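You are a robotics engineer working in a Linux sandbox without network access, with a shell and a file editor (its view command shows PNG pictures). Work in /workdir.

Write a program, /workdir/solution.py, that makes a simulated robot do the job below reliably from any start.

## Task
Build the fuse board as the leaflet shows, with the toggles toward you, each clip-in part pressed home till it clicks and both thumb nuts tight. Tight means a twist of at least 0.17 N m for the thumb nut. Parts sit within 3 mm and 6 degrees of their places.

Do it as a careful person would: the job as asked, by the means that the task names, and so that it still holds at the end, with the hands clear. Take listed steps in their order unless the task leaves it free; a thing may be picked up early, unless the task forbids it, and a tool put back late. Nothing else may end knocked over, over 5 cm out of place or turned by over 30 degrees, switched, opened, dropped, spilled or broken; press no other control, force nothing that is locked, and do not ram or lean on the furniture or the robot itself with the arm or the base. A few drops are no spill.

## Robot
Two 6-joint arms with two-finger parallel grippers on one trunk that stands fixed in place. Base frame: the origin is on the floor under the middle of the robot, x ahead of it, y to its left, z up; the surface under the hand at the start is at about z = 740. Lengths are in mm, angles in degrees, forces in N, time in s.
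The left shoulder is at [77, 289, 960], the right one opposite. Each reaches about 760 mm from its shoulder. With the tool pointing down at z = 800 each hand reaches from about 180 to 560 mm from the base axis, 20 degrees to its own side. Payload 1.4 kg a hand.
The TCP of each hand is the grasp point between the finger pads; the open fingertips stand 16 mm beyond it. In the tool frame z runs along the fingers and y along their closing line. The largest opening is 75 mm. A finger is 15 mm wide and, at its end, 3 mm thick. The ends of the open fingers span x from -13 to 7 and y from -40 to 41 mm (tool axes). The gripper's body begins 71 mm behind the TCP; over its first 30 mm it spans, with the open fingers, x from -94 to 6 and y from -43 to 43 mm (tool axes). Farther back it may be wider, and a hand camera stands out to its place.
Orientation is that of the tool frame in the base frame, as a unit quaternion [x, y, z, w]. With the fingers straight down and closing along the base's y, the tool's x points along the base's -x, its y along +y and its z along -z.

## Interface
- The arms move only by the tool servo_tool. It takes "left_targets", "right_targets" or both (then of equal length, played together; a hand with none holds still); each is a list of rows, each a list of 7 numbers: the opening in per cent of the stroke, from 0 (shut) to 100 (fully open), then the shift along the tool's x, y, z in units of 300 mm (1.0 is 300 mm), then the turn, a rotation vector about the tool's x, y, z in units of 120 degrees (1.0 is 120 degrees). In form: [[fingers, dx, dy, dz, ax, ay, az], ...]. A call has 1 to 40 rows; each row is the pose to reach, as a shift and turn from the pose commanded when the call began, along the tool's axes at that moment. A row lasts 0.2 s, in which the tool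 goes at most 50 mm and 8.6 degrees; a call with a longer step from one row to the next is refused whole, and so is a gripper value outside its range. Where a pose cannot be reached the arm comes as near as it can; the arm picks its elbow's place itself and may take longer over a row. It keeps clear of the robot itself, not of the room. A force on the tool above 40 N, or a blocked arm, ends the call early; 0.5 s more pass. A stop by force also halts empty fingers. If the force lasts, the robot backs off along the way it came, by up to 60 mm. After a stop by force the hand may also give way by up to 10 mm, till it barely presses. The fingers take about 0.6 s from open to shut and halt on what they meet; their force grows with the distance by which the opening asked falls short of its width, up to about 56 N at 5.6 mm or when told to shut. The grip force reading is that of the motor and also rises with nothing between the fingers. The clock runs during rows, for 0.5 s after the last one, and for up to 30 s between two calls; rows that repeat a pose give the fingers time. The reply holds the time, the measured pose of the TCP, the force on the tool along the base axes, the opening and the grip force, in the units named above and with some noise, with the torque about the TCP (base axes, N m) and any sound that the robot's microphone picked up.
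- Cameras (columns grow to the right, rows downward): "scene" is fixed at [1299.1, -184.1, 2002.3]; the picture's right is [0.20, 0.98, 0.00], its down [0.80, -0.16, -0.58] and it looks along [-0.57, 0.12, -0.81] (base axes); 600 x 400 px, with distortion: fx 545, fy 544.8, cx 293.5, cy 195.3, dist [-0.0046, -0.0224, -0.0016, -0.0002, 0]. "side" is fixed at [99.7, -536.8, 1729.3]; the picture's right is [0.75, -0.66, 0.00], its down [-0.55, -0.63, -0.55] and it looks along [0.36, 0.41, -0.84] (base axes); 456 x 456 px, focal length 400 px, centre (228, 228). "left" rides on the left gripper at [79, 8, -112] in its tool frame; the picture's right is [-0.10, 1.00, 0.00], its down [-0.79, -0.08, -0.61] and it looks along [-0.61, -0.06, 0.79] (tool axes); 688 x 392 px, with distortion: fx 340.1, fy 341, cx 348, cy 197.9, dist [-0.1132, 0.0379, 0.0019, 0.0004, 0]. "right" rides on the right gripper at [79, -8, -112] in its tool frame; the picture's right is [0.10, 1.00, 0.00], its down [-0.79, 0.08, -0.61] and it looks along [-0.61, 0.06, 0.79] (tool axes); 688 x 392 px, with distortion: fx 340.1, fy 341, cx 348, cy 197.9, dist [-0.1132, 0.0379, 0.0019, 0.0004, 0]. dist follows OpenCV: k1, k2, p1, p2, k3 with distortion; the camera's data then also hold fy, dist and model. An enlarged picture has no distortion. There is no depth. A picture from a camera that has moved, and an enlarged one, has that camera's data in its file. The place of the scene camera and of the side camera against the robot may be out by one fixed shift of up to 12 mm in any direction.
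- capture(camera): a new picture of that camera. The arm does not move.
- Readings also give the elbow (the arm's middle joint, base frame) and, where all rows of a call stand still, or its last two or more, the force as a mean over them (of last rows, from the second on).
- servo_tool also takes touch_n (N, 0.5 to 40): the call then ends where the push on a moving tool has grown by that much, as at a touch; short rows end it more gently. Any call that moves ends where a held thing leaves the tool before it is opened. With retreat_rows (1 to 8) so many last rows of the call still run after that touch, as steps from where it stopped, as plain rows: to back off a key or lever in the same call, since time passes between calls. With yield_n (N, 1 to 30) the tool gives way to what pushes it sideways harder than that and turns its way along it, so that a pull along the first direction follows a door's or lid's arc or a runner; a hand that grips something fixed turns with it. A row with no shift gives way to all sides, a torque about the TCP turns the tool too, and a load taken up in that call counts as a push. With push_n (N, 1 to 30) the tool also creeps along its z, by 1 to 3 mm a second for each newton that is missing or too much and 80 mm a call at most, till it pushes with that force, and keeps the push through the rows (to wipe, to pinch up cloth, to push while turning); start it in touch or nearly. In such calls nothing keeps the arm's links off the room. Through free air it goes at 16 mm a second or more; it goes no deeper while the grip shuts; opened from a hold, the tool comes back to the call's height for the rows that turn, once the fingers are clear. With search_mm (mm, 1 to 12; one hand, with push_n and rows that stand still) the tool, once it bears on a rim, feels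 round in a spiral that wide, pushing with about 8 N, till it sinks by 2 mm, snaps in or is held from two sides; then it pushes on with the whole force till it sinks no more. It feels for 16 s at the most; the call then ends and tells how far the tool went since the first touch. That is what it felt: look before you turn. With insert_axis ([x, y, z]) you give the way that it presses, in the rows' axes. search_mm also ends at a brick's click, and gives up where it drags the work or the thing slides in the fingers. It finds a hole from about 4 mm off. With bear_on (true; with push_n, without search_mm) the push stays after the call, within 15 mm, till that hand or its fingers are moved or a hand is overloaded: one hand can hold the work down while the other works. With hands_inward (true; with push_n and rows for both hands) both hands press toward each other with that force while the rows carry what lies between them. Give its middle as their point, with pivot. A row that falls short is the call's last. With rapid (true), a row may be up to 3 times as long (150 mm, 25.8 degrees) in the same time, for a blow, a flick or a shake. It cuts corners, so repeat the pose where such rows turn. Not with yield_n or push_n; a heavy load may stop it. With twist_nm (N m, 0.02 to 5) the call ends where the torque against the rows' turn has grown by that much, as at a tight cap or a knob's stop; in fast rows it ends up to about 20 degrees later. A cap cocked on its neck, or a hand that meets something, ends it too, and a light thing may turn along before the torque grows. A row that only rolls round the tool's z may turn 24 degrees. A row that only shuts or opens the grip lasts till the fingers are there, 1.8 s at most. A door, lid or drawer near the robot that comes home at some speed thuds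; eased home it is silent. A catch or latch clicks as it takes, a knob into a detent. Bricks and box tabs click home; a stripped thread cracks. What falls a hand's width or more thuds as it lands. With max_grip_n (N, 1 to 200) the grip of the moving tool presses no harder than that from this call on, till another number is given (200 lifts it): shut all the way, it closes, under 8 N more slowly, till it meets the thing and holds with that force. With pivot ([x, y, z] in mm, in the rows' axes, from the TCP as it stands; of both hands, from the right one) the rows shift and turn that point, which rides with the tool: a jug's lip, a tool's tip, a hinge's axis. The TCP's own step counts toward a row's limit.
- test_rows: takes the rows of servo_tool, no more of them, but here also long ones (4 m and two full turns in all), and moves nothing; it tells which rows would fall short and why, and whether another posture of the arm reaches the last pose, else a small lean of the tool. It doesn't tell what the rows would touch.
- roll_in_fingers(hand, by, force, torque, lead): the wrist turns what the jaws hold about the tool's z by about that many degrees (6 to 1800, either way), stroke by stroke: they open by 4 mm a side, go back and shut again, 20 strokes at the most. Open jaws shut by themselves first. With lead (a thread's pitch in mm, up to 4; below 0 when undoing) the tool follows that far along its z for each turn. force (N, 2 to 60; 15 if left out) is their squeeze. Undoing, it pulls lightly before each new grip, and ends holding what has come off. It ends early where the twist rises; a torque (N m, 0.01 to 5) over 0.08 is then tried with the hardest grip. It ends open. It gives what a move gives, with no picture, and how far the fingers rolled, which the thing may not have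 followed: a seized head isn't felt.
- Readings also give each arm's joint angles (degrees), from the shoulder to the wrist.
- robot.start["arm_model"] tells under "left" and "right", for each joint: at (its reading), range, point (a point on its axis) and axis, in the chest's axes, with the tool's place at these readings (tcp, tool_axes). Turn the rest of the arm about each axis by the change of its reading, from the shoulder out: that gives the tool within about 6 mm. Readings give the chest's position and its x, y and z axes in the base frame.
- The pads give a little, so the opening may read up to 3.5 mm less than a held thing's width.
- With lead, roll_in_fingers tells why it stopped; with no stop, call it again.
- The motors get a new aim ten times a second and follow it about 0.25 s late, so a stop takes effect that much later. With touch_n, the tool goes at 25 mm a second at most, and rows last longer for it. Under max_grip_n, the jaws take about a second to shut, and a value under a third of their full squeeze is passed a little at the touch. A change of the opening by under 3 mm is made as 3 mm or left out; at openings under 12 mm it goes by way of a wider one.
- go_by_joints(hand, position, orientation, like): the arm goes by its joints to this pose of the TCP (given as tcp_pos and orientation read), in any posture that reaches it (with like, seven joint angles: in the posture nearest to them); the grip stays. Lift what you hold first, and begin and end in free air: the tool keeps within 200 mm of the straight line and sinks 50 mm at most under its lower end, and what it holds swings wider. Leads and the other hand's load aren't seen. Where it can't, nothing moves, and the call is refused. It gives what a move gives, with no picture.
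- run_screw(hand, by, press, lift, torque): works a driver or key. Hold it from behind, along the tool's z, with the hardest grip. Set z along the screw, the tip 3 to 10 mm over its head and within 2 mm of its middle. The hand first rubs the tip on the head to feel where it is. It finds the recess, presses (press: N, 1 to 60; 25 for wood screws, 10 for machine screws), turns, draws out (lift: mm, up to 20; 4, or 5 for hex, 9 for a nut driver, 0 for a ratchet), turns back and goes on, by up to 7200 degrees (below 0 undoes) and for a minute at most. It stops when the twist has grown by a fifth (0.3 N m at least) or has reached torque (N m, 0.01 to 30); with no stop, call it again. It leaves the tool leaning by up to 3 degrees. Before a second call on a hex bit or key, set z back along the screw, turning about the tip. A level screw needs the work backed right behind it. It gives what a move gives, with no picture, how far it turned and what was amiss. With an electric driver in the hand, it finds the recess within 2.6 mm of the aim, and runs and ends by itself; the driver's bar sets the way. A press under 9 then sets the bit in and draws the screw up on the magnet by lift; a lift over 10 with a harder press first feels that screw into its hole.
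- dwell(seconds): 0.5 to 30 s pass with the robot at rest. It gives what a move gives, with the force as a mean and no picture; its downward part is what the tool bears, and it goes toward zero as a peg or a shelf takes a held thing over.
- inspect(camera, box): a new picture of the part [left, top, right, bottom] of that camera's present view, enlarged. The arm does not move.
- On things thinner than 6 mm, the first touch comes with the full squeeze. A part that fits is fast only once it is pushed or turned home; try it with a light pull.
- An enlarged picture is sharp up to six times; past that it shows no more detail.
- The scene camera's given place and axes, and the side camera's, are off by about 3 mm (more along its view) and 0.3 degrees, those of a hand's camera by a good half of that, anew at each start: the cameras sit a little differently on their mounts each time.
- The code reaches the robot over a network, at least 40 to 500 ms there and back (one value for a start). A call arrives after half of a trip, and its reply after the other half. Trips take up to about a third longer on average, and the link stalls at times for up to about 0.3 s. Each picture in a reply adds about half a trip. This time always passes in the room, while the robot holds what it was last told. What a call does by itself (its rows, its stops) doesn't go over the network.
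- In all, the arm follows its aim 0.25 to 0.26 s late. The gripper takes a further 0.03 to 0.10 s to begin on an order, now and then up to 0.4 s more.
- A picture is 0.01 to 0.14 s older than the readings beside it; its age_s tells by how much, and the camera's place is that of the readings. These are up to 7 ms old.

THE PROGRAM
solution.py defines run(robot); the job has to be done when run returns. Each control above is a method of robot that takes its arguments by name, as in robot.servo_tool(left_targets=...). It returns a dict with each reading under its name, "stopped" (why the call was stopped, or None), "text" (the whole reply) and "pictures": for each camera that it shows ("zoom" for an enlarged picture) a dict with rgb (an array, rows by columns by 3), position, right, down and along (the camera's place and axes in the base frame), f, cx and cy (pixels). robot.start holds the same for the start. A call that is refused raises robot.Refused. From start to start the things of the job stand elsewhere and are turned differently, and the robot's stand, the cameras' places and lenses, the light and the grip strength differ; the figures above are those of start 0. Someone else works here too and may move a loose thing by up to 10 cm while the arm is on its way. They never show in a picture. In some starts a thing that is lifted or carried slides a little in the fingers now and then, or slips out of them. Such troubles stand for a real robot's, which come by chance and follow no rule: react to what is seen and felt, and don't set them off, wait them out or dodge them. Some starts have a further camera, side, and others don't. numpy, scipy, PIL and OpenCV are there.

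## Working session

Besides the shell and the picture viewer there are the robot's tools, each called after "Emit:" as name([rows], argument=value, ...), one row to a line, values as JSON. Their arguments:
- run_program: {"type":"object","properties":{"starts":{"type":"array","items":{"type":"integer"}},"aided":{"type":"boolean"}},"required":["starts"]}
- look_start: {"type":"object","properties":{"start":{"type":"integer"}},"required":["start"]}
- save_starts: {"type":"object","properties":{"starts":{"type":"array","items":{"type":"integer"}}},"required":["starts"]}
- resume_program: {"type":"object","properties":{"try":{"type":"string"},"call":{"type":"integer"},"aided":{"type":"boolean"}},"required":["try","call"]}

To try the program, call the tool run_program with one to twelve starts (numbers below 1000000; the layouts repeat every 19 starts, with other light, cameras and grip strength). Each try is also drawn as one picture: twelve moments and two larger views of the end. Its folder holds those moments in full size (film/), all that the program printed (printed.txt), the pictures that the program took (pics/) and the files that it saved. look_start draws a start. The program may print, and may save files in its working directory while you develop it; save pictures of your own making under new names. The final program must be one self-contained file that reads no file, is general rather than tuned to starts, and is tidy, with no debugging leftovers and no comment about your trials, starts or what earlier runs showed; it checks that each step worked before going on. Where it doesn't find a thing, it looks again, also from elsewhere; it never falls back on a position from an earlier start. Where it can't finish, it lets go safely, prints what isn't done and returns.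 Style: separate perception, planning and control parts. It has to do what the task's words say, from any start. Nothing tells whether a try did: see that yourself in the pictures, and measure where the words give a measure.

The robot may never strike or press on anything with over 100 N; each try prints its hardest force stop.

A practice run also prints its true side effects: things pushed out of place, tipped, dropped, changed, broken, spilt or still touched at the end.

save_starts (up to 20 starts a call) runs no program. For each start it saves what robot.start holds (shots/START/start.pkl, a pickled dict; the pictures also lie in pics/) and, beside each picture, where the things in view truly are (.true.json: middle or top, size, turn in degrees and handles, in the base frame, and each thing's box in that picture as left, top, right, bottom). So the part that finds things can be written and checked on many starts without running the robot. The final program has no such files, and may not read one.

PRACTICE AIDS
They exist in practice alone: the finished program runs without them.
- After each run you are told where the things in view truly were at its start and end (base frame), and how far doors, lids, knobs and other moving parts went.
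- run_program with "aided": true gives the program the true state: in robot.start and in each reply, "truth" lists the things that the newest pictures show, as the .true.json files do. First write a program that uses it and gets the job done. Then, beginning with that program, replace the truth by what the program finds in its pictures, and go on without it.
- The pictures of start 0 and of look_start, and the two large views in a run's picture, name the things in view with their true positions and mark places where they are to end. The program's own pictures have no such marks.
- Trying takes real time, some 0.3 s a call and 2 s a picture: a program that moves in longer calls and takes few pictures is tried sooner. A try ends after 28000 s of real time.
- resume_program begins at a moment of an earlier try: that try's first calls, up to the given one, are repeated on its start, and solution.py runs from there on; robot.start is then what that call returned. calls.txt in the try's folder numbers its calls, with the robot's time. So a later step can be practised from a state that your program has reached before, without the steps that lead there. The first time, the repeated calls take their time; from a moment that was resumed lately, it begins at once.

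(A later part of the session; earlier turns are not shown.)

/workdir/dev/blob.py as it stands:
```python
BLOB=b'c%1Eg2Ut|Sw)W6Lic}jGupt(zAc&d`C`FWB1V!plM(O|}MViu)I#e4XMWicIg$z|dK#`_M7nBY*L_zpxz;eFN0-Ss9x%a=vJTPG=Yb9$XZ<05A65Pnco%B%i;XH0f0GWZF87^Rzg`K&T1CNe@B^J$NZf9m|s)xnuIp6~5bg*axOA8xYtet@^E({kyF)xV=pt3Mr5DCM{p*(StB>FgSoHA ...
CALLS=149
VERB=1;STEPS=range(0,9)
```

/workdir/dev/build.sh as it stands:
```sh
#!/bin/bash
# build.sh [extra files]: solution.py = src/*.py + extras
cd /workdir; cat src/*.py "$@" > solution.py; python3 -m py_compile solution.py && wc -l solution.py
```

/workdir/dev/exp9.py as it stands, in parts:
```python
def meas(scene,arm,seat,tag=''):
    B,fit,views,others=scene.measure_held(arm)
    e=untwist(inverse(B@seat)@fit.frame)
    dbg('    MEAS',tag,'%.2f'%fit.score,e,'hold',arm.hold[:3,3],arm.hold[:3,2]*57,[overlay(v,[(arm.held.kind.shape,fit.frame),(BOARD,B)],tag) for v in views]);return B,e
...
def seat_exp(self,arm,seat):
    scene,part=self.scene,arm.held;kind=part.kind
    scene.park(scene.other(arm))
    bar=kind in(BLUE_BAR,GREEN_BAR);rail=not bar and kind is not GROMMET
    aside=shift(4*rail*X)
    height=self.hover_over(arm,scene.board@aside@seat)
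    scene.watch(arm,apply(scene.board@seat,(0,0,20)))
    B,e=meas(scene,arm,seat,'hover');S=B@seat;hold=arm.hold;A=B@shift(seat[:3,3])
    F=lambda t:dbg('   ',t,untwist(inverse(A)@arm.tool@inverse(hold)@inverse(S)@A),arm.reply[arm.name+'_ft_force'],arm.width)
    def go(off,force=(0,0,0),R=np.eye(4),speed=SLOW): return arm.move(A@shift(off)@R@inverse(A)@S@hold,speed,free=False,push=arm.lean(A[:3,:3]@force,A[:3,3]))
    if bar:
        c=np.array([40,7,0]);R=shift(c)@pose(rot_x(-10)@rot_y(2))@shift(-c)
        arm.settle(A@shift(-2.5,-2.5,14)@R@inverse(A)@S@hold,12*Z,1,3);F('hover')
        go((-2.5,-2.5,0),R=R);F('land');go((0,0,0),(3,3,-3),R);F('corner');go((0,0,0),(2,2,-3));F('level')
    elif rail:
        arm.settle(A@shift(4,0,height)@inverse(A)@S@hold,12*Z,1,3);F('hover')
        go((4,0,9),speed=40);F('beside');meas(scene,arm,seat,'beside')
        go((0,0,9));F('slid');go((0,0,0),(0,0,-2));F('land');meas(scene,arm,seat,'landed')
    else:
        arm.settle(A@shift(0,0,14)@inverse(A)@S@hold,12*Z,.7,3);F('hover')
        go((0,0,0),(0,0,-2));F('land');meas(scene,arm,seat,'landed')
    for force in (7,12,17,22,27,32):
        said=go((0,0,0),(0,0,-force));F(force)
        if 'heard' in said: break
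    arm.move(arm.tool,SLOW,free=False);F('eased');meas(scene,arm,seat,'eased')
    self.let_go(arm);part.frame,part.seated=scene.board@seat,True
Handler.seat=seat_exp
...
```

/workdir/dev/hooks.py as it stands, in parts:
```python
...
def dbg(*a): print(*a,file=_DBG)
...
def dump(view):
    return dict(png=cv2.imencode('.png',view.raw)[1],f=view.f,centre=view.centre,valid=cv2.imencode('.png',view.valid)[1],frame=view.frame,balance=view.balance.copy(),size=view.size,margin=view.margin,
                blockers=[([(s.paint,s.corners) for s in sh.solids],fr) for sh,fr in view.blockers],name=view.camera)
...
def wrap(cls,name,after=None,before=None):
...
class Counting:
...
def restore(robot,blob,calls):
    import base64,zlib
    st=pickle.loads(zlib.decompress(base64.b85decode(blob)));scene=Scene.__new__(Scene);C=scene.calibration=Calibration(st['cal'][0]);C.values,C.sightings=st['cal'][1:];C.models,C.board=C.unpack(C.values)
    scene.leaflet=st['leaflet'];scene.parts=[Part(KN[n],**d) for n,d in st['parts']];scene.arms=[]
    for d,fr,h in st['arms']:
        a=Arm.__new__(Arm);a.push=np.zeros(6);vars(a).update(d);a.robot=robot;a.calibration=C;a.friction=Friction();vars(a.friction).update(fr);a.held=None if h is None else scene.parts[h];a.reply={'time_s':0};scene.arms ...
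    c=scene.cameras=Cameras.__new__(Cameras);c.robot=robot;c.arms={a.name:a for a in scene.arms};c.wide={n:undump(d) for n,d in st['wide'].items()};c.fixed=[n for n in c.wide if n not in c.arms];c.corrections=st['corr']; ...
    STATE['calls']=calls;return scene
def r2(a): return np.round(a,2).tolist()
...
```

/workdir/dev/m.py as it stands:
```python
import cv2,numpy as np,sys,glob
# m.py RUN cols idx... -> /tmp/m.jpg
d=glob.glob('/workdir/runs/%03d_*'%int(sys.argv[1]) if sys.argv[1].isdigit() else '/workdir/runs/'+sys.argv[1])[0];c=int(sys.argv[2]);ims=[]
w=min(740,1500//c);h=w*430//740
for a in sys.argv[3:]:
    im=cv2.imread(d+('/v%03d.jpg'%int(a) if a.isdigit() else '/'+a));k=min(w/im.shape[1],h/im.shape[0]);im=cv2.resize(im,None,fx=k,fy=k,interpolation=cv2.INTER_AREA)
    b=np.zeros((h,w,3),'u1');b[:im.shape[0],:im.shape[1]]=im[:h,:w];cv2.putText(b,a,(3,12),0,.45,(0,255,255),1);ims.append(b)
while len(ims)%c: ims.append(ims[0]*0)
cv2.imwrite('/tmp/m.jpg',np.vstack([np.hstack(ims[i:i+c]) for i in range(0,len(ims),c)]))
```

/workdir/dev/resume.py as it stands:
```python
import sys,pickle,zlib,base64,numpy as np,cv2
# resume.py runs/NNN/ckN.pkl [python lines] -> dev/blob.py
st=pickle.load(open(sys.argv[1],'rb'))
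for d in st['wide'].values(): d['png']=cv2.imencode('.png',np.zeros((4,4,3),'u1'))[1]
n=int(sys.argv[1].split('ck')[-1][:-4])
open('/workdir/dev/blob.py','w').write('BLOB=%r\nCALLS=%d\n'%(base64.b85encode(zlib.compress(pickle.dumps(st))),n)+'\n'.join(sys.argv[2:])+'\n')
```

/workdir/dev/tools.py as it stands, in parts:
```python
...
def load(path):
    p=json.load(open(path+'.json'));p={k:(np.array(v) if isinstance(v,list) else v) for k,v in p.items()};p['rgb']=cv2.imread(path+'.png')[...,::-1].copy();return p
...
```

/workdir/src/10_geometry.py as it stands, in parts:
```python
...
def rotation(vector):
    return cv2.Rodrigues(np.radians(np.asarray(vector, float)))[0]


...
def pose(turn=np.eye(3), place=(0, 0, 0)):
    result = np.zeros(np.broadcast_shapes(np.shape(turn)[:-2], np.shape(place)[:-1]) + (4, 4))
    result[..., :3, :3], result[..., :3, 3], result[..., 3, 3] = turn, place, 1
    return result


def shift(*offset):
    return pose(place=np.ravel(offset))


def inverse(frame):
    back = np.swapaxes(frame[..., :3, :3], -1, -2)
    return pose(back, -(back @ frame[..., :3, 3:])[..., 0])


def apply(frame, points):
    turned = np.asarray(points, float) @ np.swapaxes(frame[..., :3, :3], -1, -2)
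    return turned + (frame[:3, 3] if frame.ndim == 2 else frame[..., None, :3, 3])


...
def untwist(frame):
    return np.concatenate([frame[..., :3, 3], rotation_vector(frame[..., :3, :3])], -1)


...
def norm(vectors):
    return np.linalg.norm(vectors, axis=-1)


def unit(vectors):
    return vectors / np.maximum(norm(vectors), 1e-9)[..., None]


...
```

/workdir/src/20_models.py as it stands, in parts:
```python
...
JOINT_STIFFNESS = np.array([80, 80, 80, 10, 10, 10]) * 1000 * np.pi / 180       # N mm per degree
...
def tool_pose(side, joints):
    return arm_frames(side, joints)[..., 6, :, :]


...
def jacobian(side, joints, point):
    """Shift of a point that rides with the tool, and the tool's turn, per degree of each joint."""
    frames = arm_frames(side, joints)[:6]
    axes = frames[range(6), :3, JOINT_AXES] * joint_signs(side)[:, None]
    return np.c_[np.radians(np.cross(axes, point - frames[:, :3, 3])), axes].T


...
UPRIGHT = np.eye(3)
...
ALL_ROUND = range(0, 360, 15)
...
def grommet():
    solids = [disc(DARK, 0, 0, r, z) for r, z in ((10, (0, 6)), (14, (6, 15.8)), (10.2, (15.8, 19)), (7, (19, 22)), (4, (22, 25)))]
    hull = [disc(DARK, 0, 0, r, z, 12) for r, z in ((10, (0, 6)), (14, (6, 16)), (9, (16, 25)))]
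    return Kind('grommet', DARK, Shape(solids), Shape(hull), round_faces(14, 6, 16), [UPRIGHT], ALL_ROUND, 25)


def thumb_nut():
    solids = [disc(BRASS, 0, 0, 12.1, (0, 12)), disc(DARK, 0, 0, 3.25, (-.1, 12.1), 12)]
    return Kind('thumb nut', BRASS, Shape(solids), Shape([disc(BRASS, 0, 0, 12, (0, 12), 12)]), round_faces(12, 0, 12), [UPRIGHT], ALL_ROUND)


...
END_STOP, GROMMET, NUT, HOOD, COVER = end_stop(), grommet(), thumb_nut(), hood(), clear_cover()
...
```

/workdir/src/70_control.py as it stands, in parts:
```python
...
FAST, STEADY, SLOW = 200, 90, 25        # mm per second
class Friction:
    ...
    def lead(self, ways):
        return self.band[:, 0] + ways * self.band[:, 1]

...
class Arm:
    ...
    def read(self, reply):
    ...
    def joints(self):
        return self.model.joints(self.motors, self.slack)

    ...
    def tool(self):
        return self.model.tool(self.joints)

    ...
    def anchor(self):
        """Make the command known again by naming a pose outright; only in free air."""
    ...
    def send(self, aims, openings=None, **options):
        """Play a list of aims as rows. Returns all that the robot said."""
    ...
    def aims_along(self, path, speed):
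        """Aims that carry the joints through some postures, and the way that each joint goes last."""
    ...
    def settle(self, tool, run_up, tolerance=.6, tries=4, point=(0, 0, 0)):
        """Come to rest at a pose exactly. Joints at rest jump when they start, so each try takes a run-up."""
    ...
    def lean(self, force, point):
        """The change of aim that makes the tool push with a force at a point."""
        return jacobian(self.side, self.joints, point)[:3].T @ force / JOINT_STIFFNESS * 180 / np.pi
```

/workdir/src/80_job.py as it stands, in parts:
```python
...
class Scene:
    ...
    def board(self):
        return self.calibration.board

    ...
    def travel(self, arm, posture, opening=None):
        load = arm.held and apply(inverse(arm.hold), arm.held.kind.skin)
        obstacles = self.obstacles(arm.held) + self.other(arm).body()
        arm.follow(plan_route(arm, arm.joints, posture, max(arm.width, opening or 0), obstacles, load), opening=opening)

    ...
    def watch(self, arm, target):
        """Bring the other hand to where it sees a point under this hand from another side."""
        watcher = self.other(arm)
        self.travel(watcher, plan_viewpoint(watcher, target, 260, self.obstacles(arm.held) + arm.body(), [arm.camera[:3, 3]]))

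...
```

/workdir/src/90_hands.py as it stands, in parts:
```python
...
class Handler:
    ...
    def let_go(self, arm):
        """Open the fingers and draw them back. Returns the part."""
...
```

Emit:
resume_program(try="019_start0", call=149, aided=true)

```text
start 0: the program crashed; ended at 490 s after 108 calls; force stops 0; side effects: fuse grommet3 is still touched; picture: runs/022_start0/film.png
truly, at the start (base frame, mm): fuse board hood middle [681.0, 383.0, 772.0], turned -62.0 degrees; red toggle main switch middle [704.0, -395.0, 758.0], turned 148.0 degrees; blue toggle safety switch middle [370.0, -521.0, 758.0], turned -96.0 degrees; green toggle breaker middle [506.0, -345.0, 776.0], turned -84.0 degrees; orange toggle breaker middle [446.0, -208.0, 776.0], turned -77.0 degrees; black toggle breaker middle [481.0, -397.0, 776.0], turned -81.0 degrees; black toggle breaker middle [588.0, -390.0, 776.0], turned -90.0 degrees; purple toggle breaker middle [438.0, -269.0, 776.0], turned -67.0 degrees; yellow toggle breaker middle [462.0, -446.0, 776.0], turned -97.0 degrees; end stop middle [600.0, -248.0, 745.0], turned -64.0 degrees; end stop middle [532.0, -199.0, 745.0], turned 172.0 degrees; blue terminal bar middle [273.0, -298.0, 747.0], turned -94.0 degrees; green terminal bar middle [338.0, -160.0, 747.0], turned -74.0 degrees; cable grommet middle [292.0, 272.0, 752.0], turned 15.0 degrees; cable grommet middle [250.0, 376.0, 752.0], turned 55.0 degrees; cable grommet middle [357.0, 4.0, 752.0], turned 35.0 degrees
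truly, at the end (base frame, mm): fuse board hood middle [681.0, 383.0, 772.0], turned -62.0 degrees; red toggle main switch middle [704.0, -395.0, 758.0], turned 148.0 degrees; blue toggle safety switch middle [370.0, -521.0, 758.0], turned -96.0 degrees; green toggle breaker middle [506.0, -345.0, 776.0], turned -84.0 degrees; orange toggle breaker middle [446.0, -208.0, 776.0], turned -77.0 degrees; black toggle breaker middle [481.0, -397.0, 776.0], turned -81.0 degrees; black toggle breaker middle [588.0, -390.0, 776.0], turned -90.0 degrees; purple toggle breaker middle [438.0, -269.0, 776.0], turned -67.0 degrees; yellow toggle breaker middle [462.0, -446.0, 776.0], turned -97.0 degrees; end stop middle [600.0, -248.0, 745.0], turned -64.0 degrees; end stop middle [532.0, -199.0, 745.0], turned 172.0 degrees; blue terminal bar middle [413.0, 46.0, 769.0], turned -90.0 degrees; green terminal bar middle [413.0, -50.0, 769.0], turned 90.0 degrees; cable grommet middle [292.0, 272.0, 752.0], turned 15.0 degrees; cable grommet middle [250.0, 376.0, 752.0], turned 55.0 degrees; cable grommet middle [552.0, 60.0, 775.0], turned 5.0 degrees
Traceback (most recent call last):
  File "solution.py", line 2034, in run
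    try: install(scene,H,kind,seat);break
         ~~~~~~~^^^^^^^^^^^^^^^^^^^
  File "solution.py", line 2102, in install
    checkpoint(scene);H.seat(m.arm,inverse(scene.board)@m.goal);v=scene.cameras.take(m.arm.name);B=scene.board_in(v)
                      ~~~~~~^^^^^^^^^^^^^^^^^^^^^^^^^^^^^^^^^^^
  File "solution.py", line 2078, in seat_exp
    said=go((0,0,0),(0,0,-force));F(force)
  File "solution.py", line 2065, in go
    def go(off,force=(0,0,0),R=np.eye(4),speed=SLOW): return arm.move(A@shift(off)@R@inverse(A)@S@hold,speed,free=False,push=arm.lean(A[:3,:3]@force,A[:3,3]))
                                                             ~~~~~~~~^^^^^^^^^^^^^^^^^^^^^^^^^^^^^^^^^^^^^^^^^^^^^^^^^^^^^^^^^^^^^^^^^^^^^^^^^^^^^^^^^^^^^^^^^
  File "solution.py", line 1515, in move
    return self.follow(self.line(tool), speed, **options)
           ~~~~~~~~~~~^^^^^^^^^^^^^^^^^^^^^^^^^^^^^^^^^^^
  File "solution.py", line 1937, in new
    r=old(*a,**k)
  File "solution.py", line 1499, in follow
    said = self.send(aims + pushes[np.r_[:len(pushes), -1]], opening)
  File "solution.py", line 1468, in send
    raise Trouble(self.reply['stopped'])
<run_path>.Trouble: stopped in row 5 (left hand): the arm was blocked; the commanded pose is now the measured one
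```

```bash
cd /workdir; cat runs/022_start0/dbg.txt | cut -c1-170 | head -250
```

```text
CHECKPOINT 149 t 0
STEP 0 blue terminal bar
MOVE blue terminal bar left seat 0.2 grip [-1.5  0.2 26.4] [ 0.  0. -1.] [-1. -0. -0.] 14.1 goal [413.4  46.1 757.1]
CHECKPOINT 149 t 0
    match blue terminal bar 0.42 key 0.91 [-3.3 -0.3  2.9 -1.  -3.6 -0.4] v001
    MEAS hover 0.59 [-3.1  1.  34.4  0.5 -0.2  0.6] hold [-1.6  0.3 25.5] [  0.2   0.3 -57. ] ['v002', 'v003']
    settle 2 [-0.2  0.8  0.2  0.1  0.1  0.1]
    hover [ -2.3  -1.4  16.2 -10.1   2.1  -0.3] [0.0, 0.8, 0.9] 13.1
    land [ -2.9  -2.6   5.6 -10.    2.   -0.2] [2.1, 0.1, 6.3] 13.1
    corner [ 3.6  1.4  5.2 -9.8  1.4 -0.4] [-8.6, 8.0, 4.3] 13.1
    level [ 2.4  1.   1.3  0.1 -0.4 -0.3] [3.6, -2.4, 3.7] 13.1
    7 [ 1.3 -0.4  0.5  0.3 -0.6 -0.2] [4.9, -3.0, 5.0] 13.1
      said[165] heard: snap
    12 [ 2.2 -0.7 -1.5 -0.2 -0.2 -0.3] [-2.1, 3.3, 11.8] 13.1
    eased [ 1.3 -0.8 -0.9 -0.2  0.1 -0.3] [-1.3, 2.3, 1.6] 13.1
    MEAS eased 0.52 [ 0.9 -1.1  0.4 -2.6 -0.8  0.1] hold [-1.7  0.1 25.5] [ -0.5   2.7 -56.9] ['v004', 'v005']
    grip left (26.1,) 26.0 0.1
    match blue terminal bar 0.68 key 0.93 [-0.7 -1.5 -1.1 -1.5  3.4  0.3] v006
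  SEATED? [ 1.8 -1.3 -1.  -3.4 -1.5  0.3]
CHECKPOINT 171 t 318.5
STEP 1 green terminal bar
MOVE green terminal bar left hand over 6.5 grip [-33.1  11.7  11.8] [ 0.7 -0.7  0. ] [-0.7 -0.7  0. ] 23.6 goal [378.1 -70.9 952.4]
    match green terminal bar 0.63 key 0.92 [-0.8 -1.8  1.1 -0.  -0.   0.1] v007
    match green terminal bar 0.44 key 0.94 [ 7.8 -2.7  0.1 -0.2  0.   0.3] v008
    settle 1 [ 0.4  1.4 -0.2 -0.4 -0.1  0. ]
    reach [-3.2  1.7 -0.1 -0.4 -0.3  0.2] [ 55.  44. 108. -16.  76. -14.]
    reach [ 1.3 -0.3 -0.5 -0.2  0.2 -0.1] [ 55.  44. 109. -16.  76. -14.]
    grip left (0, 200) 23.0 56.0
    match green terminal bar 0.51 key 0.92 [-3.6 -0.3  2.1 -0.  -0.3  1.4] v009
    match green terminal bar 0.51 key 0.96 [-0.2  0.1  0.3 -0.3 -0.1 -0.5] v010
    match green terminal bar 0.71 key 0.81 [-4.1  0.2  2.1 -0.4  0.6  0.5] v011
    settle 2 [-0.1 -0.5 -0.2  0.2  0.2 -0. ]
    reach [ 0.3  0.7 -0.4  0.   0.1 -0.1] [11. 28. 92. 64. 39. 38.]
    grip right (0, 200) 13.1 56.2
    grip left (36.0,) 36.1 0.1
    match green terminal bar 0.36 key 0.85 [-0.5 -0.2 -2.2 -0.3 -0.2 -0.7] v012
MOVE green terminal bar right seat 0.9 grip [-1.5  0.3 23.8] [-0. -0. -1.] [-1.  0.  0.] 14.1 goal [413.7 -49.9 757.2]
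CHECKPOINT 197 t 375.6
    match green terminal bar 0.48 key 0.87 [ 0.2  0.3 -0.5  0.3  0.1  0.8] v013
    MEAS hover 0.61 [ 1.2 -1.6 42.4 -1.  -1.2 -0.6] hold [-1.7  0.3 24.6] [ -0.6   0.1 -57. ] ['v014', 'v015']
    settle 3 [ 1.3  1.6  2.  -0.5  0.2  0.3]
    hover [ -1.2  -4.3  14.9 -10.5   1.8  -0.4] [-0.2, -1.8, 2.1] 13.1
    land [ -2.1  -2.4   5.3 -10.    2.   -0.2] [-1.2, -0.7, 2.9] 13.1
    corner [ 2.1  2.8  4.5 -9.1  1.3 -0.3] [-10.2, 0.6, 5.0] 13.1
    level [ 2.5  2.9  0.7  0.2 -0.4 -0.3] [2.8, 4.9, 3.1] 13.1
    7 [-0.8  0.1 -0.3  0.2  0.1 -0. ] [4.8, 3.3, 4.8] 13.1
    12 [-1.1 -0.9 -0.5 -0.1  0.2  0.3] [3.5, 2.0, 8.7] 13.1
    17 [-1.4 -0.7 -0.3 -0.1  0.3  0.3] [-0.2, -1.8, 7.9] 13.1
    22 [-1.6 -0.8 -1.1 -0.1  0.3  0.3] [-0.3, -3.0, 11.4] 13.1
    27 [-1.1 -0.8 -2.2 -0.1  0.3  0.2] [-1.1, -0.7, 17.6] 13.1
      said[218] heard: snap
    32 [-1.4 -0.7 -4.3 -0.2  0.3  0.1] [1.3, 1.1, 21.4] 13.1
    eased [ 0.9  0.1  0.2  0.  -0.  -0. ] [-1.4, -0.5, -0.7] 13.1
    MEAS eased 0.55 [ 0.6  1.1  0.3  2.8 -0.6  0. ] hold [-1.8  0.5 24.7] [ -0.9  -2.7 -56.9] ['v016', 'v017']
    grip right (26.1,) 26.0 0.0
    match green terminal bar 0.63 key 0.98 [-1.5  0.3 -0.   0.2  9.1 -0. ] v018
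  SEATED? [  -0.4   -3.4    0.4   -0.4  -14.2 -179.4]
CHECKPOINT 224 t 386.7
STEP 2 grommet
MOVE grommet left seat 2.7 grip [ 4.4  0.  24.9] [-0.4  0.  -0.9] [ 0.9  0.  -0.4] 28 goal [553.3  60.6 756.8]
    match grommet 0.57 key 0.97 [-0.5  0.2 -1.   0.   0.  -0. ] v019
    settle 2 [ 1.9  1.7  0.6 -0.2  0.4  0.1]
    reach [-0.1 -0.2 -0.2 -0.2  0.1 -0.2] [ 48.  39. 105.  21. 106.  46.]
    grip left (0, 25) 26.9 22.7
    match grommet 0.33 key 0.98 [-1.4 -0.3  1.7  0.5  0.2  0.2] v020
CHECKPOINT 236 t 458.1
    match grommet 0.45 key 0.98 [ 0.3  0.  -0.4  0.  -0.1  0.1] v021
    MEAS hover 0.55 [ 5.3 -7.  39.6 -0.9  0.2  1. ] hold [ 2.5  0.  23.3] [-21.6   0.4 -52.7] ['v022', 'v023']
    settle 3 [3.5 0.2 2.4 0.1 0.5 0.2]
    hover [-1.4 -2.1 10.4 -0.5  0.3 -0.2] [4.3, -1.1, 0.0] 26.9
    land [-1.2 -2.8  5.2 -0.4  0.4  0.2] [0.5, -0.2, 9.6] 26.9
    MEAS landed 0.62 [ 3.3  2.1  5.4  0.2 -2.8 -0.1] hold [ 3.6 -0.2 24.1] [-23.8   0.1 -51.8] ['v024', 'v025']
    7 [-0.6 -3.2  4.2 -0.5  0.4  0. ] [-7.7, 4.2, 10.6] 26.9
    12 [-0.8 -3.6  2.8 -0.7  0.3 -0.2] [0.8, -0.9, 18.3] 26.9
    17 [-1.6 -6.  -0.1 -1.1  0.5 -0.2] [-0.3, -0.2, 22.5] 26.9
    22 [-1.2 -4.6  0.1 -1.1  0.5 -0.3] [-4.9, 2.0, 26.5] 26.9
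    27 [-3.2 -7.7 -4.2 -1.5  0.6  0.2] [2.1, -1.1, 25.1] 26.9
      said[257] stops so far: 1 | stopped in row 5 (left hand): the arm was blocked; the commanded pose is now the measured one
```

```bash
cd /workdir; python3 dev/m.py 22 2 22 23 24 25 17 18; python3 - <<'E'
import pickle,numpy as np
st=pickle.load(open('/workdir/runs/022_start0/ck236.pkl','rb'));print(st['arms'][0][0]['motors'],st['arms'][0][1]['band'])
E
tail -3 runs/022_start0/calls.txt
```

```text
[ 47.4414029   33.97839301 102.2603494   27.6777496  104.66165432
  45.75814914] [[-0.01418828  0.31268996]
 [-0.03554528  1.37781064]
 [-0.0218517   1.01847237]
 [-0.22921878  1.31404437]
 [ 0.09969143  1.10600819]
 [ 0.11890618  0.71400872]]
255 486.9 s servo_tool
256 488.4 s servo_tool
257 490.5 s servo_tool
```

View /tmp/m.jpg

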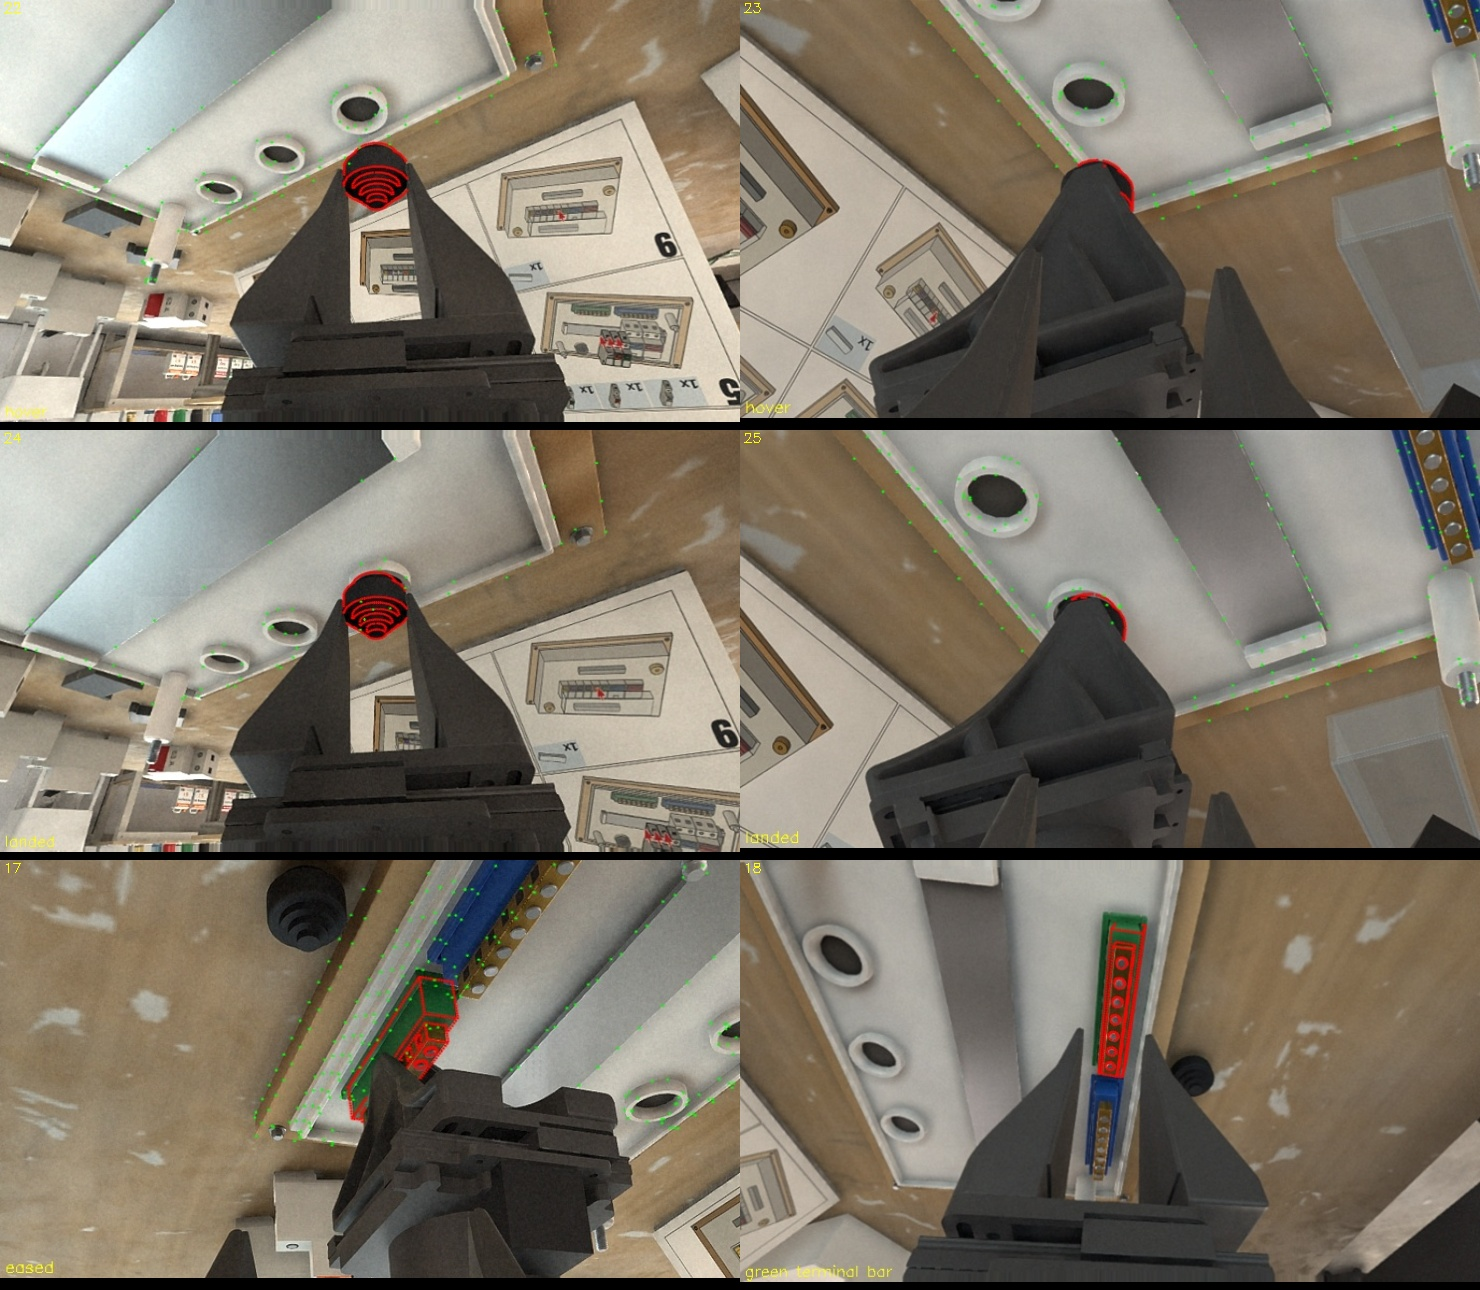

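```bash
cd /workdir; cat > /tmp/x.py <<'E'
def run(robot):
    robot=Counting(robot);scene=restore(robot,BLOB,CALLS);a=scene.arms[0];rng=np.random.default_rng(1);D=[]
    band=np.array([.3,1.45,1.05,1.2,1,.78])
    for q in ([5,62,55,38,100,20],[5,42,90,20,100,20]):
        q=np.array(q,float);scene.travel(a,q);a.anchor()
        for mode in ('fast','slow','taper','gbj'):
            for k in range(16):
                s=rng.choice([-1,1],6);d=np.array([1.5,2,2,2.5,2.5,2.5])
                a.send([q-s*(d+band)]*2)
                A=q+s*band
                if mode=='gbj':
                    T=tool_pose(1,A);a.read(robot.go_by_joints(hand='left',position=T[:3,3].tolist(),orientation=Rotation.from_matrix(T[:3,:3]).as_quat().tolist(),like=np.insert(A,2,0).tolist()));a.aim=A
                else:
                    sh={'fast':[0,.34,.67,1,1],'slow':list(np.linspace(0,1,13))+[1],'taper':[0,.25,.5,.7,.85,.94,.98,1,1]}[mode]
                    a.send([A-s*d*(1-x) for x in sh])
                D.append((q,mode,s,A,a.motors.copy()))
    pickle.dump(D,open('D.pkl','wb'))
E
python3 dev/resume.py runs/022_start0/ck224.pkl "VERB=1"; dev/build.sh dev/hooks.py dev/exp8.py dev/blob.py /tmp/x.py; cat > dev/ana18.py <<'E'
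exec(open('/workdir/dev/tools.py').read())
D=pickle.load(open(sys.argv[1],'rb'))
for key in dict.fromkeys((tuple(d[0]),d[1]) for d in D):
    E=[d for d in D if (tuple(d[0]),d[1])==key];S=np.array([d[2] for d in E]);L=np.array([d[3]-d[4] for d in E]);R=L*0;B=[]
    for j in range(6):
        Aa=np.c_[np.ones(len(S)),S[:,j]];c=np.linalg.lstsq(Aa,L[:,j],rcond=None)[0];R[:,j]=L[:,j]-Aa@c;B.append(c)
    q=E[0][0];J=jacobian(1,q,tool_pose(1,q)[:3,3])[:3]
    print(key[0][2],key[1],'mid',np.array(B)[:,0],'half',np.array(B)[:,1],'sd',R.std(0),'tool',(R@J.T).std(0))
E
```

```text
2062 solution.py
```

Emit:
resume_program(try="022_start0", call=224, aided=true)

```text
start 0: the program ran to its end; ended at 836 s after 261 calls; force stops 0; side effects: none; picture: runs/023_start0/film.png
truly, at the start (base frame, mm): fuse board hood middle [681.0, 383.0, 772.0], turned -62.0 degrees; red toggle main switch middle [704.0, -395.0, 758.0], turned 148.0 degrees; blue toggle safety switch middle [370.0, -521.0, 758.0], turned -96.0 degrees; green toggle breaker middle [506.0, -345.0, 776.0], turned -84.0 degrees; orange toggle breaker middle [446.0, -208.0, 776.0], turned -77.0 degrees; black toggle breaker middle [481.0, -397.0, 776.0], turned -81.0 degrees; black toggle breaker middle [588.0, -390.0, 776.0], turned -90.0 degrees; purple toggle breaker middle [438.0, -269.0, 776.0], turned -67.0 degrees; yellow toggle breaker middle [462.0, -446.0, 776.0], turned -97.0 degrees; end stop middle [600.0, -248.0, 745.0], turned -64.0 degrees; end stop middle [532.0, -199.0, 745.0], turned 172.0 degrees; blue terminal bar middle [273.0, -298.0, 747.0], turned -94.0 degrees; green terminal bar middle [338.0, -160.0, 747.0], turned -74.0 degrees; cable grommet middle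 [292.0, 272.0, 752.0], turned 15.0 degrees; cable grommet middle [250.0, 376.0, 752.0], turned 55.0 degrees; cable grommet middle [357.0, 4.0, 752.0], turned 35.0 degrees
truly, at the end (base frame, mm): fuse board hood middle [694.0, 398.0, 772.0], turned -60.0 degrees; red toggle main switch middle [704.0, -395.0, 758.0], turned 148.0 degrees; blue toggle safety switch middle [370.0, -521.0, 758.0], turned -96.0 degrees; green toggle breaker middle [506.0, -345.0, 776.0], turned -84.0 degrees; orange toggle breaker middle [446.0, -208.0, 776.0], turned -77.0 degrees; black toggle breaker middle [481.0, -397.0, 776.0], turned -81.0 degrees; black toggle breaker middle [588.0, -390.0, 776.0], turned -90.0 degrees; purple toggle breaker middle [438.0, -269.0, 776.0], turned -67.0 degrees; yellow toggle breaker middle [462.0, -446.0, 776.0], turned -97.0 degrees; end stop middle [600.0, -248.0, 745.0], turned -64.0 degrees; end stop middle [532.0, -199.0, 745.0], turned 172.0 degrees; blue terminal bar middle [413.0, 46.0, 769.0], turned -90.0 degrees; green terminal bar middle [413.0, -50.0, 769.0], turned 90.0 degrees; cable grommet middle [292.0, 272.0, 752.0], turned 15.0 degrees; cable grommet middle [250.0, 376.0, 752.0], turned 55.0 degrees; cable grommet middle [357.0, 4.0, 752.0], turned 35.0 degrees
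```

```bash
cd /workdir; python3 dev/ana18.py runs/023_start0/D.pkl; tail -5 runs/023_start0/dbg.txt; tail -4 runs/023_start0/calls.txt
```

```text
55.0 fast mid [-0.05 -0.29 -0.12  0.15  0.01 -0.06] half [0.32 2.13 1.07 1.5  1.16 0.84] sd [0.2  0.18 0.4  0.44 0.15 0.1 ] tool [2.92 2.01 2.58]
55.0 slow mid [-0.03 -0.44  0.   -0.1   0.02  0.04] half [0.38 2.04 0.71 1.31 1.11 0.73] sd [0.07 0.14 0.22 0.21 0.1  0.11] tool [1.04 0.6  1.44]
55.0 taper mid [-0.05 -0.44 -0.1   0.04  0.01  0.05] half [0.39 2.12 0.69 1.43 1.15 0.81] sd [0.04 0.12 0.38 0.26 0.11 0.11] tool [1.58 0.41 1.73]
55.0 gbj mid [ 0.03 -0.29 -0.33  0.1   0.06  0.04] half [0.23 2.31 0.99 1.76 1.46 1.23] sd [0.04 0.14 0.32 0.22 0.08 0.12] tool [1.25 0.38 1.47]
90.0 fast mid [-0.   -0.32 -0.18 -0.01  0.04 -0.03] half [0.32 1.8  0.95 1.48 1.1  0.86] sd [0.07 0.09 0.16 0.22 0.1  0.11] tool [0.76 0.44 0.63]
90.0 slow mid [ 0.01 -0.35 -0.17 -0.11  0.01 -0.06] half [0.38 1.88 0.99 1.41 1.15 0.69] sd [0.09 0.09 0.14 0.17 0.17 0.12] tool [0.85 0.45 0.87]
90.0 taper mid [ 0.   -0.38 -0.09 -0.17  0.02  0.02] half [0.36 1.92 0.87 1.46 1.13 0.76] sd [0.08 0.09 0.17 0.14 0.15 0.16] tool [1.2  0.52 1.13]
90.0 gbj mid [-0.02 -0.39 -0.14  0.01  0.01  0.02] half [0.24 1.97 0.97 2.   1.48 1.2 ] sd [0.04 0.17 0.19 0.21 0.08 0.1 ] tool [0.82 0.21 1.25]
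482 833.0 s servo_tool
483 834.0 s go_by_joints
484 835.1 s servo_tool
485 836.0 s go_by_joints
```

```bash
cd /workdir
python3 - <<'E'
s=open('/workdir/src/70_control.py').read()
s=s.replace('''        return jacobian(self.side, self.joints, point)[:3].T @ force / JOINT_STIFFNESS * 180 / np.pi
''','''        return jacobian(self.side, self.joints, point)[:3].T @ force / JOINT_STIFFNESS * 180 / np.pi

    def press(self, motors, force, point):
        """Push from a posture with a force, over and above the joints' friction."""
        push = self.lean(force, point)
        aim, self.push = motors + push + self.friction.lead(np.clip(push, -1, 1)), push
        return self.send(np.linspace(self.aim, aim, 4)[[1, 2, 3, 3]])

    def relax(self):
        """Take the strain out of the arm where it stands."""
        for _ in range(2):
            self.send(np.linspace(self.aim, self.motors + self.friction.lead(0), 4)[1:])
        self.push = np.zeros(6)
''')
open('/workdir/src/70_control.py','w').write(s)
s=open('/workdir/src/20_models.py').read()
s=s.replace("[UPRIGHT], ALL_ROUND, 25)","[UPRIGHT], ALL_ROUND)")
open('/workdir/src/20_models.py','w').write(s)
h=open('/workdir/dev/hooks.py').read()
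h+='''FR=open('fric.txt','w',buffering=1)
def _fl(self,path,speed=FAST,opening=None,free=True,push=None): return self.aims_along(path,speed)[1]*free
wrap(Arm,'follow',lambda r,pre,self,path,speed=FAST,*a,**k: pre.any() and print(self.side,speed,int(self.held is not None and self.held.kind is HOOD),*r2(self.joints),*pre,*r2(self.aim-self.motors),*r2(self.joints-path[-1]),file=FR),_fl)
'''
open('/workdir/dev/hooks.py','w').write(h)
s=open('/workdir/dev/exp9.py').read()
a=s.index("    else:\n        arm.settle(A@shift(0,0,14)");b=s.index("    self.let_go(arm);part.frame")
s=s[:a]+'''    else:
        u=unit(np.r_[(A[:3,:3].T@arm.tool[:3,0])[:2],0]);c=10*u;R=shift(c)@pose(rotation(14*np.cross(Z,u)))@shift(-c)
        arm.settle(A@shift(-2.5*u+14*Z)@R@inverse(A)@S@hold,12*Z,1.2,3);F('hover')
        go(-2.5*u,R=R);F('land');go((0,0,0),3*u-3*Z,R);F('corner');go((0,0,0),2*u-3*Z);F('level')
    m=arm.motors
    for force in (5,10,15,20,25,30):
        said=arm.press(m,-force*Z,A[:3,3]);F((force,r2(arm.aim-arm.motors),round(norm(tool_pose(arm.side,arm.aim)[:3,3]-tool_pose(arm.side,arm.motors)[:3,3]))))
        if 'heard' in said: break
    arm.relax();F(('eased',arm.joints.round()));meas(scene,arm,seat,'eased')
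'''+s[b:]
s=s.replace("    scene.watch(arm,apply(scene.board@seat,(0,0,20)))\n    B,e=meas(scene,arm,seat,'hover');","    scene.watch(arm,apply(scene.board@seat,(0,0,20)));h0=arm.hold\n    B,e=meas(scene,arm,seat,'hover')\n    if kind is GROMMET: arm.hold=h0\n    dbg('    B',untwist(inverse(scene.board)@B));")
open('/workdir/dev/exp9.py','w').write(s)
E
python3 dev/resume.py runs/022_start0/ck224.pkl "VERB=1;STEPS=range(2,9)"; dev/build.sh dev/hooks.py dev/exp8.py dev/exp9.py dev/blob.py
```

```text
2127 solution.py
```

Emit:
resume_program(try="022_start0", call=224, aided=true)

```text
start 0: the program crashed; ended at 492 s after 30 calls; force stops 0; side effects: fuse grommet3 is still touched; picture: runs/024_start0/film.png
truly, at the start (base frame, mm): fuse board hood middle [681.0, 383.0, 772.0], turned -62.0 degrees; red toggle main switch middle [704.0, -395.0, 758.0], turned 148.0 degrees; blue toggle safety switch middle [370.0, -521.0, 758.0], turned -96.0 degrees; green toggle breaker middle [506.0, -345.0, 776.0], turned -84.0 degrees; orange toggle breaker middle [446.0, -208.0, 776.0], turned -77.0 degrees; black toggle breaker middle [481.0, -397.0, 776.0], turned -81.0 degrees; black toggle breaker middle [588.0, -390.0, 776.0], turned -90.0 degrees; purple toggle breaker middle [438.0, -269.0, 776.0], turned -67.0 degrees; yellow toggle breaker middle [462.0, -446.0, 776.0], turned -97.0 degrees; end stop middle [600.0, -248.0, 745.0], turned -64.0 degrees; end stop middle [532.0, -199.0, 745.0], turned 172.0 degrees; blue terminal bar middle [273.0, -298.0, 747.0], turned -94.0 degrees; green terminal bar middle [338.0, -160.0, 747.0], turned -74.0 degrees; cable grommet middle [292.0, 272.0, 752.0], turned 15.0 degrees; cable grommet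 middle [250.0, 376.0, 752.0], turned 55.0 degrees; cable grommet middle [357.0, 4.0, 752.0], turned 35.0 degrees
truly, at the end (base frame, mm): fuse board hood middle [681.0, 383.0, 772.0], turned -62.0 degrees; red toggle main switch middle [704.0, -395.0, 758.0], turned 148.0 degrees; blue toggle safety switch middle [370.0, -521.0, 758.0], turned -96.0 degrees; green toggle breaker middle [506.0, -345.0, 776.0], turned -84.0 degrees; orange toggle breaker middle [446.0, -208.0, 776.0], turned -77.0 degrees; black toggle breaker middle [481.0, -397.0, 776.0], turned -81.0 degrees; black toggle breaker middle [588.0, -390.0, 776.0], turned -90.0 degrees; purple toggle breaker middle [438.0, -269.0, 776.0], turned -67.0 degrees; yellow toggle breaker middle [462.0, -446.0, 776.0], turned -97.0 degrees; end stop middle [600.0, -248.0, 745.0], turned -64.0 degrees; end stop middle [532.0, -199.0, 745.0], turned 172.0 degrees; blue terminal bar middle [413.0, 46.0, 769.0], turned -90.0 degrees; green terminal bar middle [413.0, -50.0, 769.0], turned 90.0 degrees; cable grommet middle [292.0, 272.0, 752.0], turned 15.0 degrees; cable grommet middle [250.0, 376.0, 752.0], turned 55.0 degrees; cable grommet middle [549.0, 61.0, 775.0], turned 5.0 degrees
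Traceback (most recent call last):
  File "solution.py", line 2049, in run
    try: install(scene,H,kind,seat);break
         ~~~~~~~^^^^^^^^^^^^^^^^^^^
  File "solution.py", line 2121, in install
    checkpoint(scene);H.seat(m.arm,inverse(scene.board)@m.goal);v=scene.cameras.take(m.arm.name);B=scene.board_in(v)
                      ~~~~~~^^^^^^^^^^^^^^^^^^^^^^^^^^^^^^^^^^^
  File "solution.py", line 2097, in seat_exp
    said=arm.press(m,-force*Z,A[:3,3]);F((force,r2(arm.aim-arm.motors),round(norm(tool_pose(arm.side,arm.aim)[:3,3]-tool_pose(arm.side,arm.motors)[:3,3]))))
  File "solution.py", line 1543, in press
    return self.send(np.linspace(self.aim, aim, 4)[[1, 2, 3, 3]])
           ~~~~~~~~~^^^^^^^^^^^^^^^^^^^^^^^^^^^^^^^^^^^^^^^^^^^^^
  File "solution.py", line 1468, in send
    raise Trouble(self.reply['stopped'])
<run_path>.Trouble: stopped in row 4 (left hand): the arm was blocked; the commanded pose is now the measured one
```

```bash
cd /workdir; cat runs/024_start0/dbg.txt | cut -c1-170 | head -250
```

```text
CHECKPOINT 224 t 0
STEP 2 grommet
MOVE grommet left seat 2.7 grip [ 4.4  0.  24.9] [-0.4  0.  -0.9] [ 0.9  0.  -0.4] 28 goal [553.3  60.6 756.8]
    match grommet 0.54 key 0.98 [-0.5  0.  -0.9  0.1 -0.   0. ] v001
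    settle 2 [-0.2 -1.1  0.8 -0.1  0.1  0.1]
    reach [-0.3 -0.2 -1.1  0.   0.2 -0.1] [ 48.  38. 106.  21. 106.  45.]
    grip left (0, 200) 26.7 55.7
    match grommet 0.38 key 0.98 [-2.1 -0.4  2.9  0.2 -0.1  0. ] v002
CHECKPOINT 236 t 457.1
    match grommet 0.48 key 0.97 [ 0.   0.1  0.   0.1 -0.1  0.2] v003
    MEAS hover 0.50 [ 2.  -6.8 45.6 -1.3  0.9  0.3] hold [ 3.7 -0.2 24.2] [-21.5   1.  -52.8] ['v004', 'v005']
    B [ 0.6 -1.1 -0.1  0.   0.1 -0.3]
    settle 2 [-1.1 -0.4 -0.  -0.2 -0.2 -0. ]
    hover [ 1.8  2.6 17.1 12.4 -6.8  0.1] [0.4, -0.1, 1.4] 26.7
    land [ 1.3  1.4  6.4 12.4 -6.9  0. ] [-1.4, 0.6, 4.9] 26.7
    corner [ 1.1  0.5  4.9 12.3 -6.9 -0.1] [2.6, -1.1, 11.9] 26.7
    level [ 0.4 -1.5  2.8  0.  -0.1 -0.2] [-4.1, 3.0, 4.9] 26.7
    (5, [0.16, 3.11, 2.61, 2.64, 0.25, 0.0], 55) [ 1.  -0.2  2.9  0.2 -0.2 -0.2] [3.3, -1.4, 9.1] 26.7
    (10, [0.19, 4.92, 3.6, 4.4, 0.47, 0.01], 83) [ 0.6 -1.   1.6 -0.  -0.1 -0.2] [4.2, -2.0, 15.1] 26.7
    (15, [0.12, 6.69, 4.27, 5.99, 0.53, 0.11], 107) [-0.9 -4.5 -1.7 -0.6  0.2 -0.2] [3.1, -2.2, 19.0] 26.7
    (20, [0.13, 8.49, 5.26, 7.83, 0.6, 0.15], 134) [-1.3 -5.3 -3.1 -0.8  0.3 -0.2] [3.9, -1.8, 22.3] 26.7
      said[254] stops so far: 1 | stopped in row 4 (left hand): the arm was blocked; the commanded pose is now the measured one
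```

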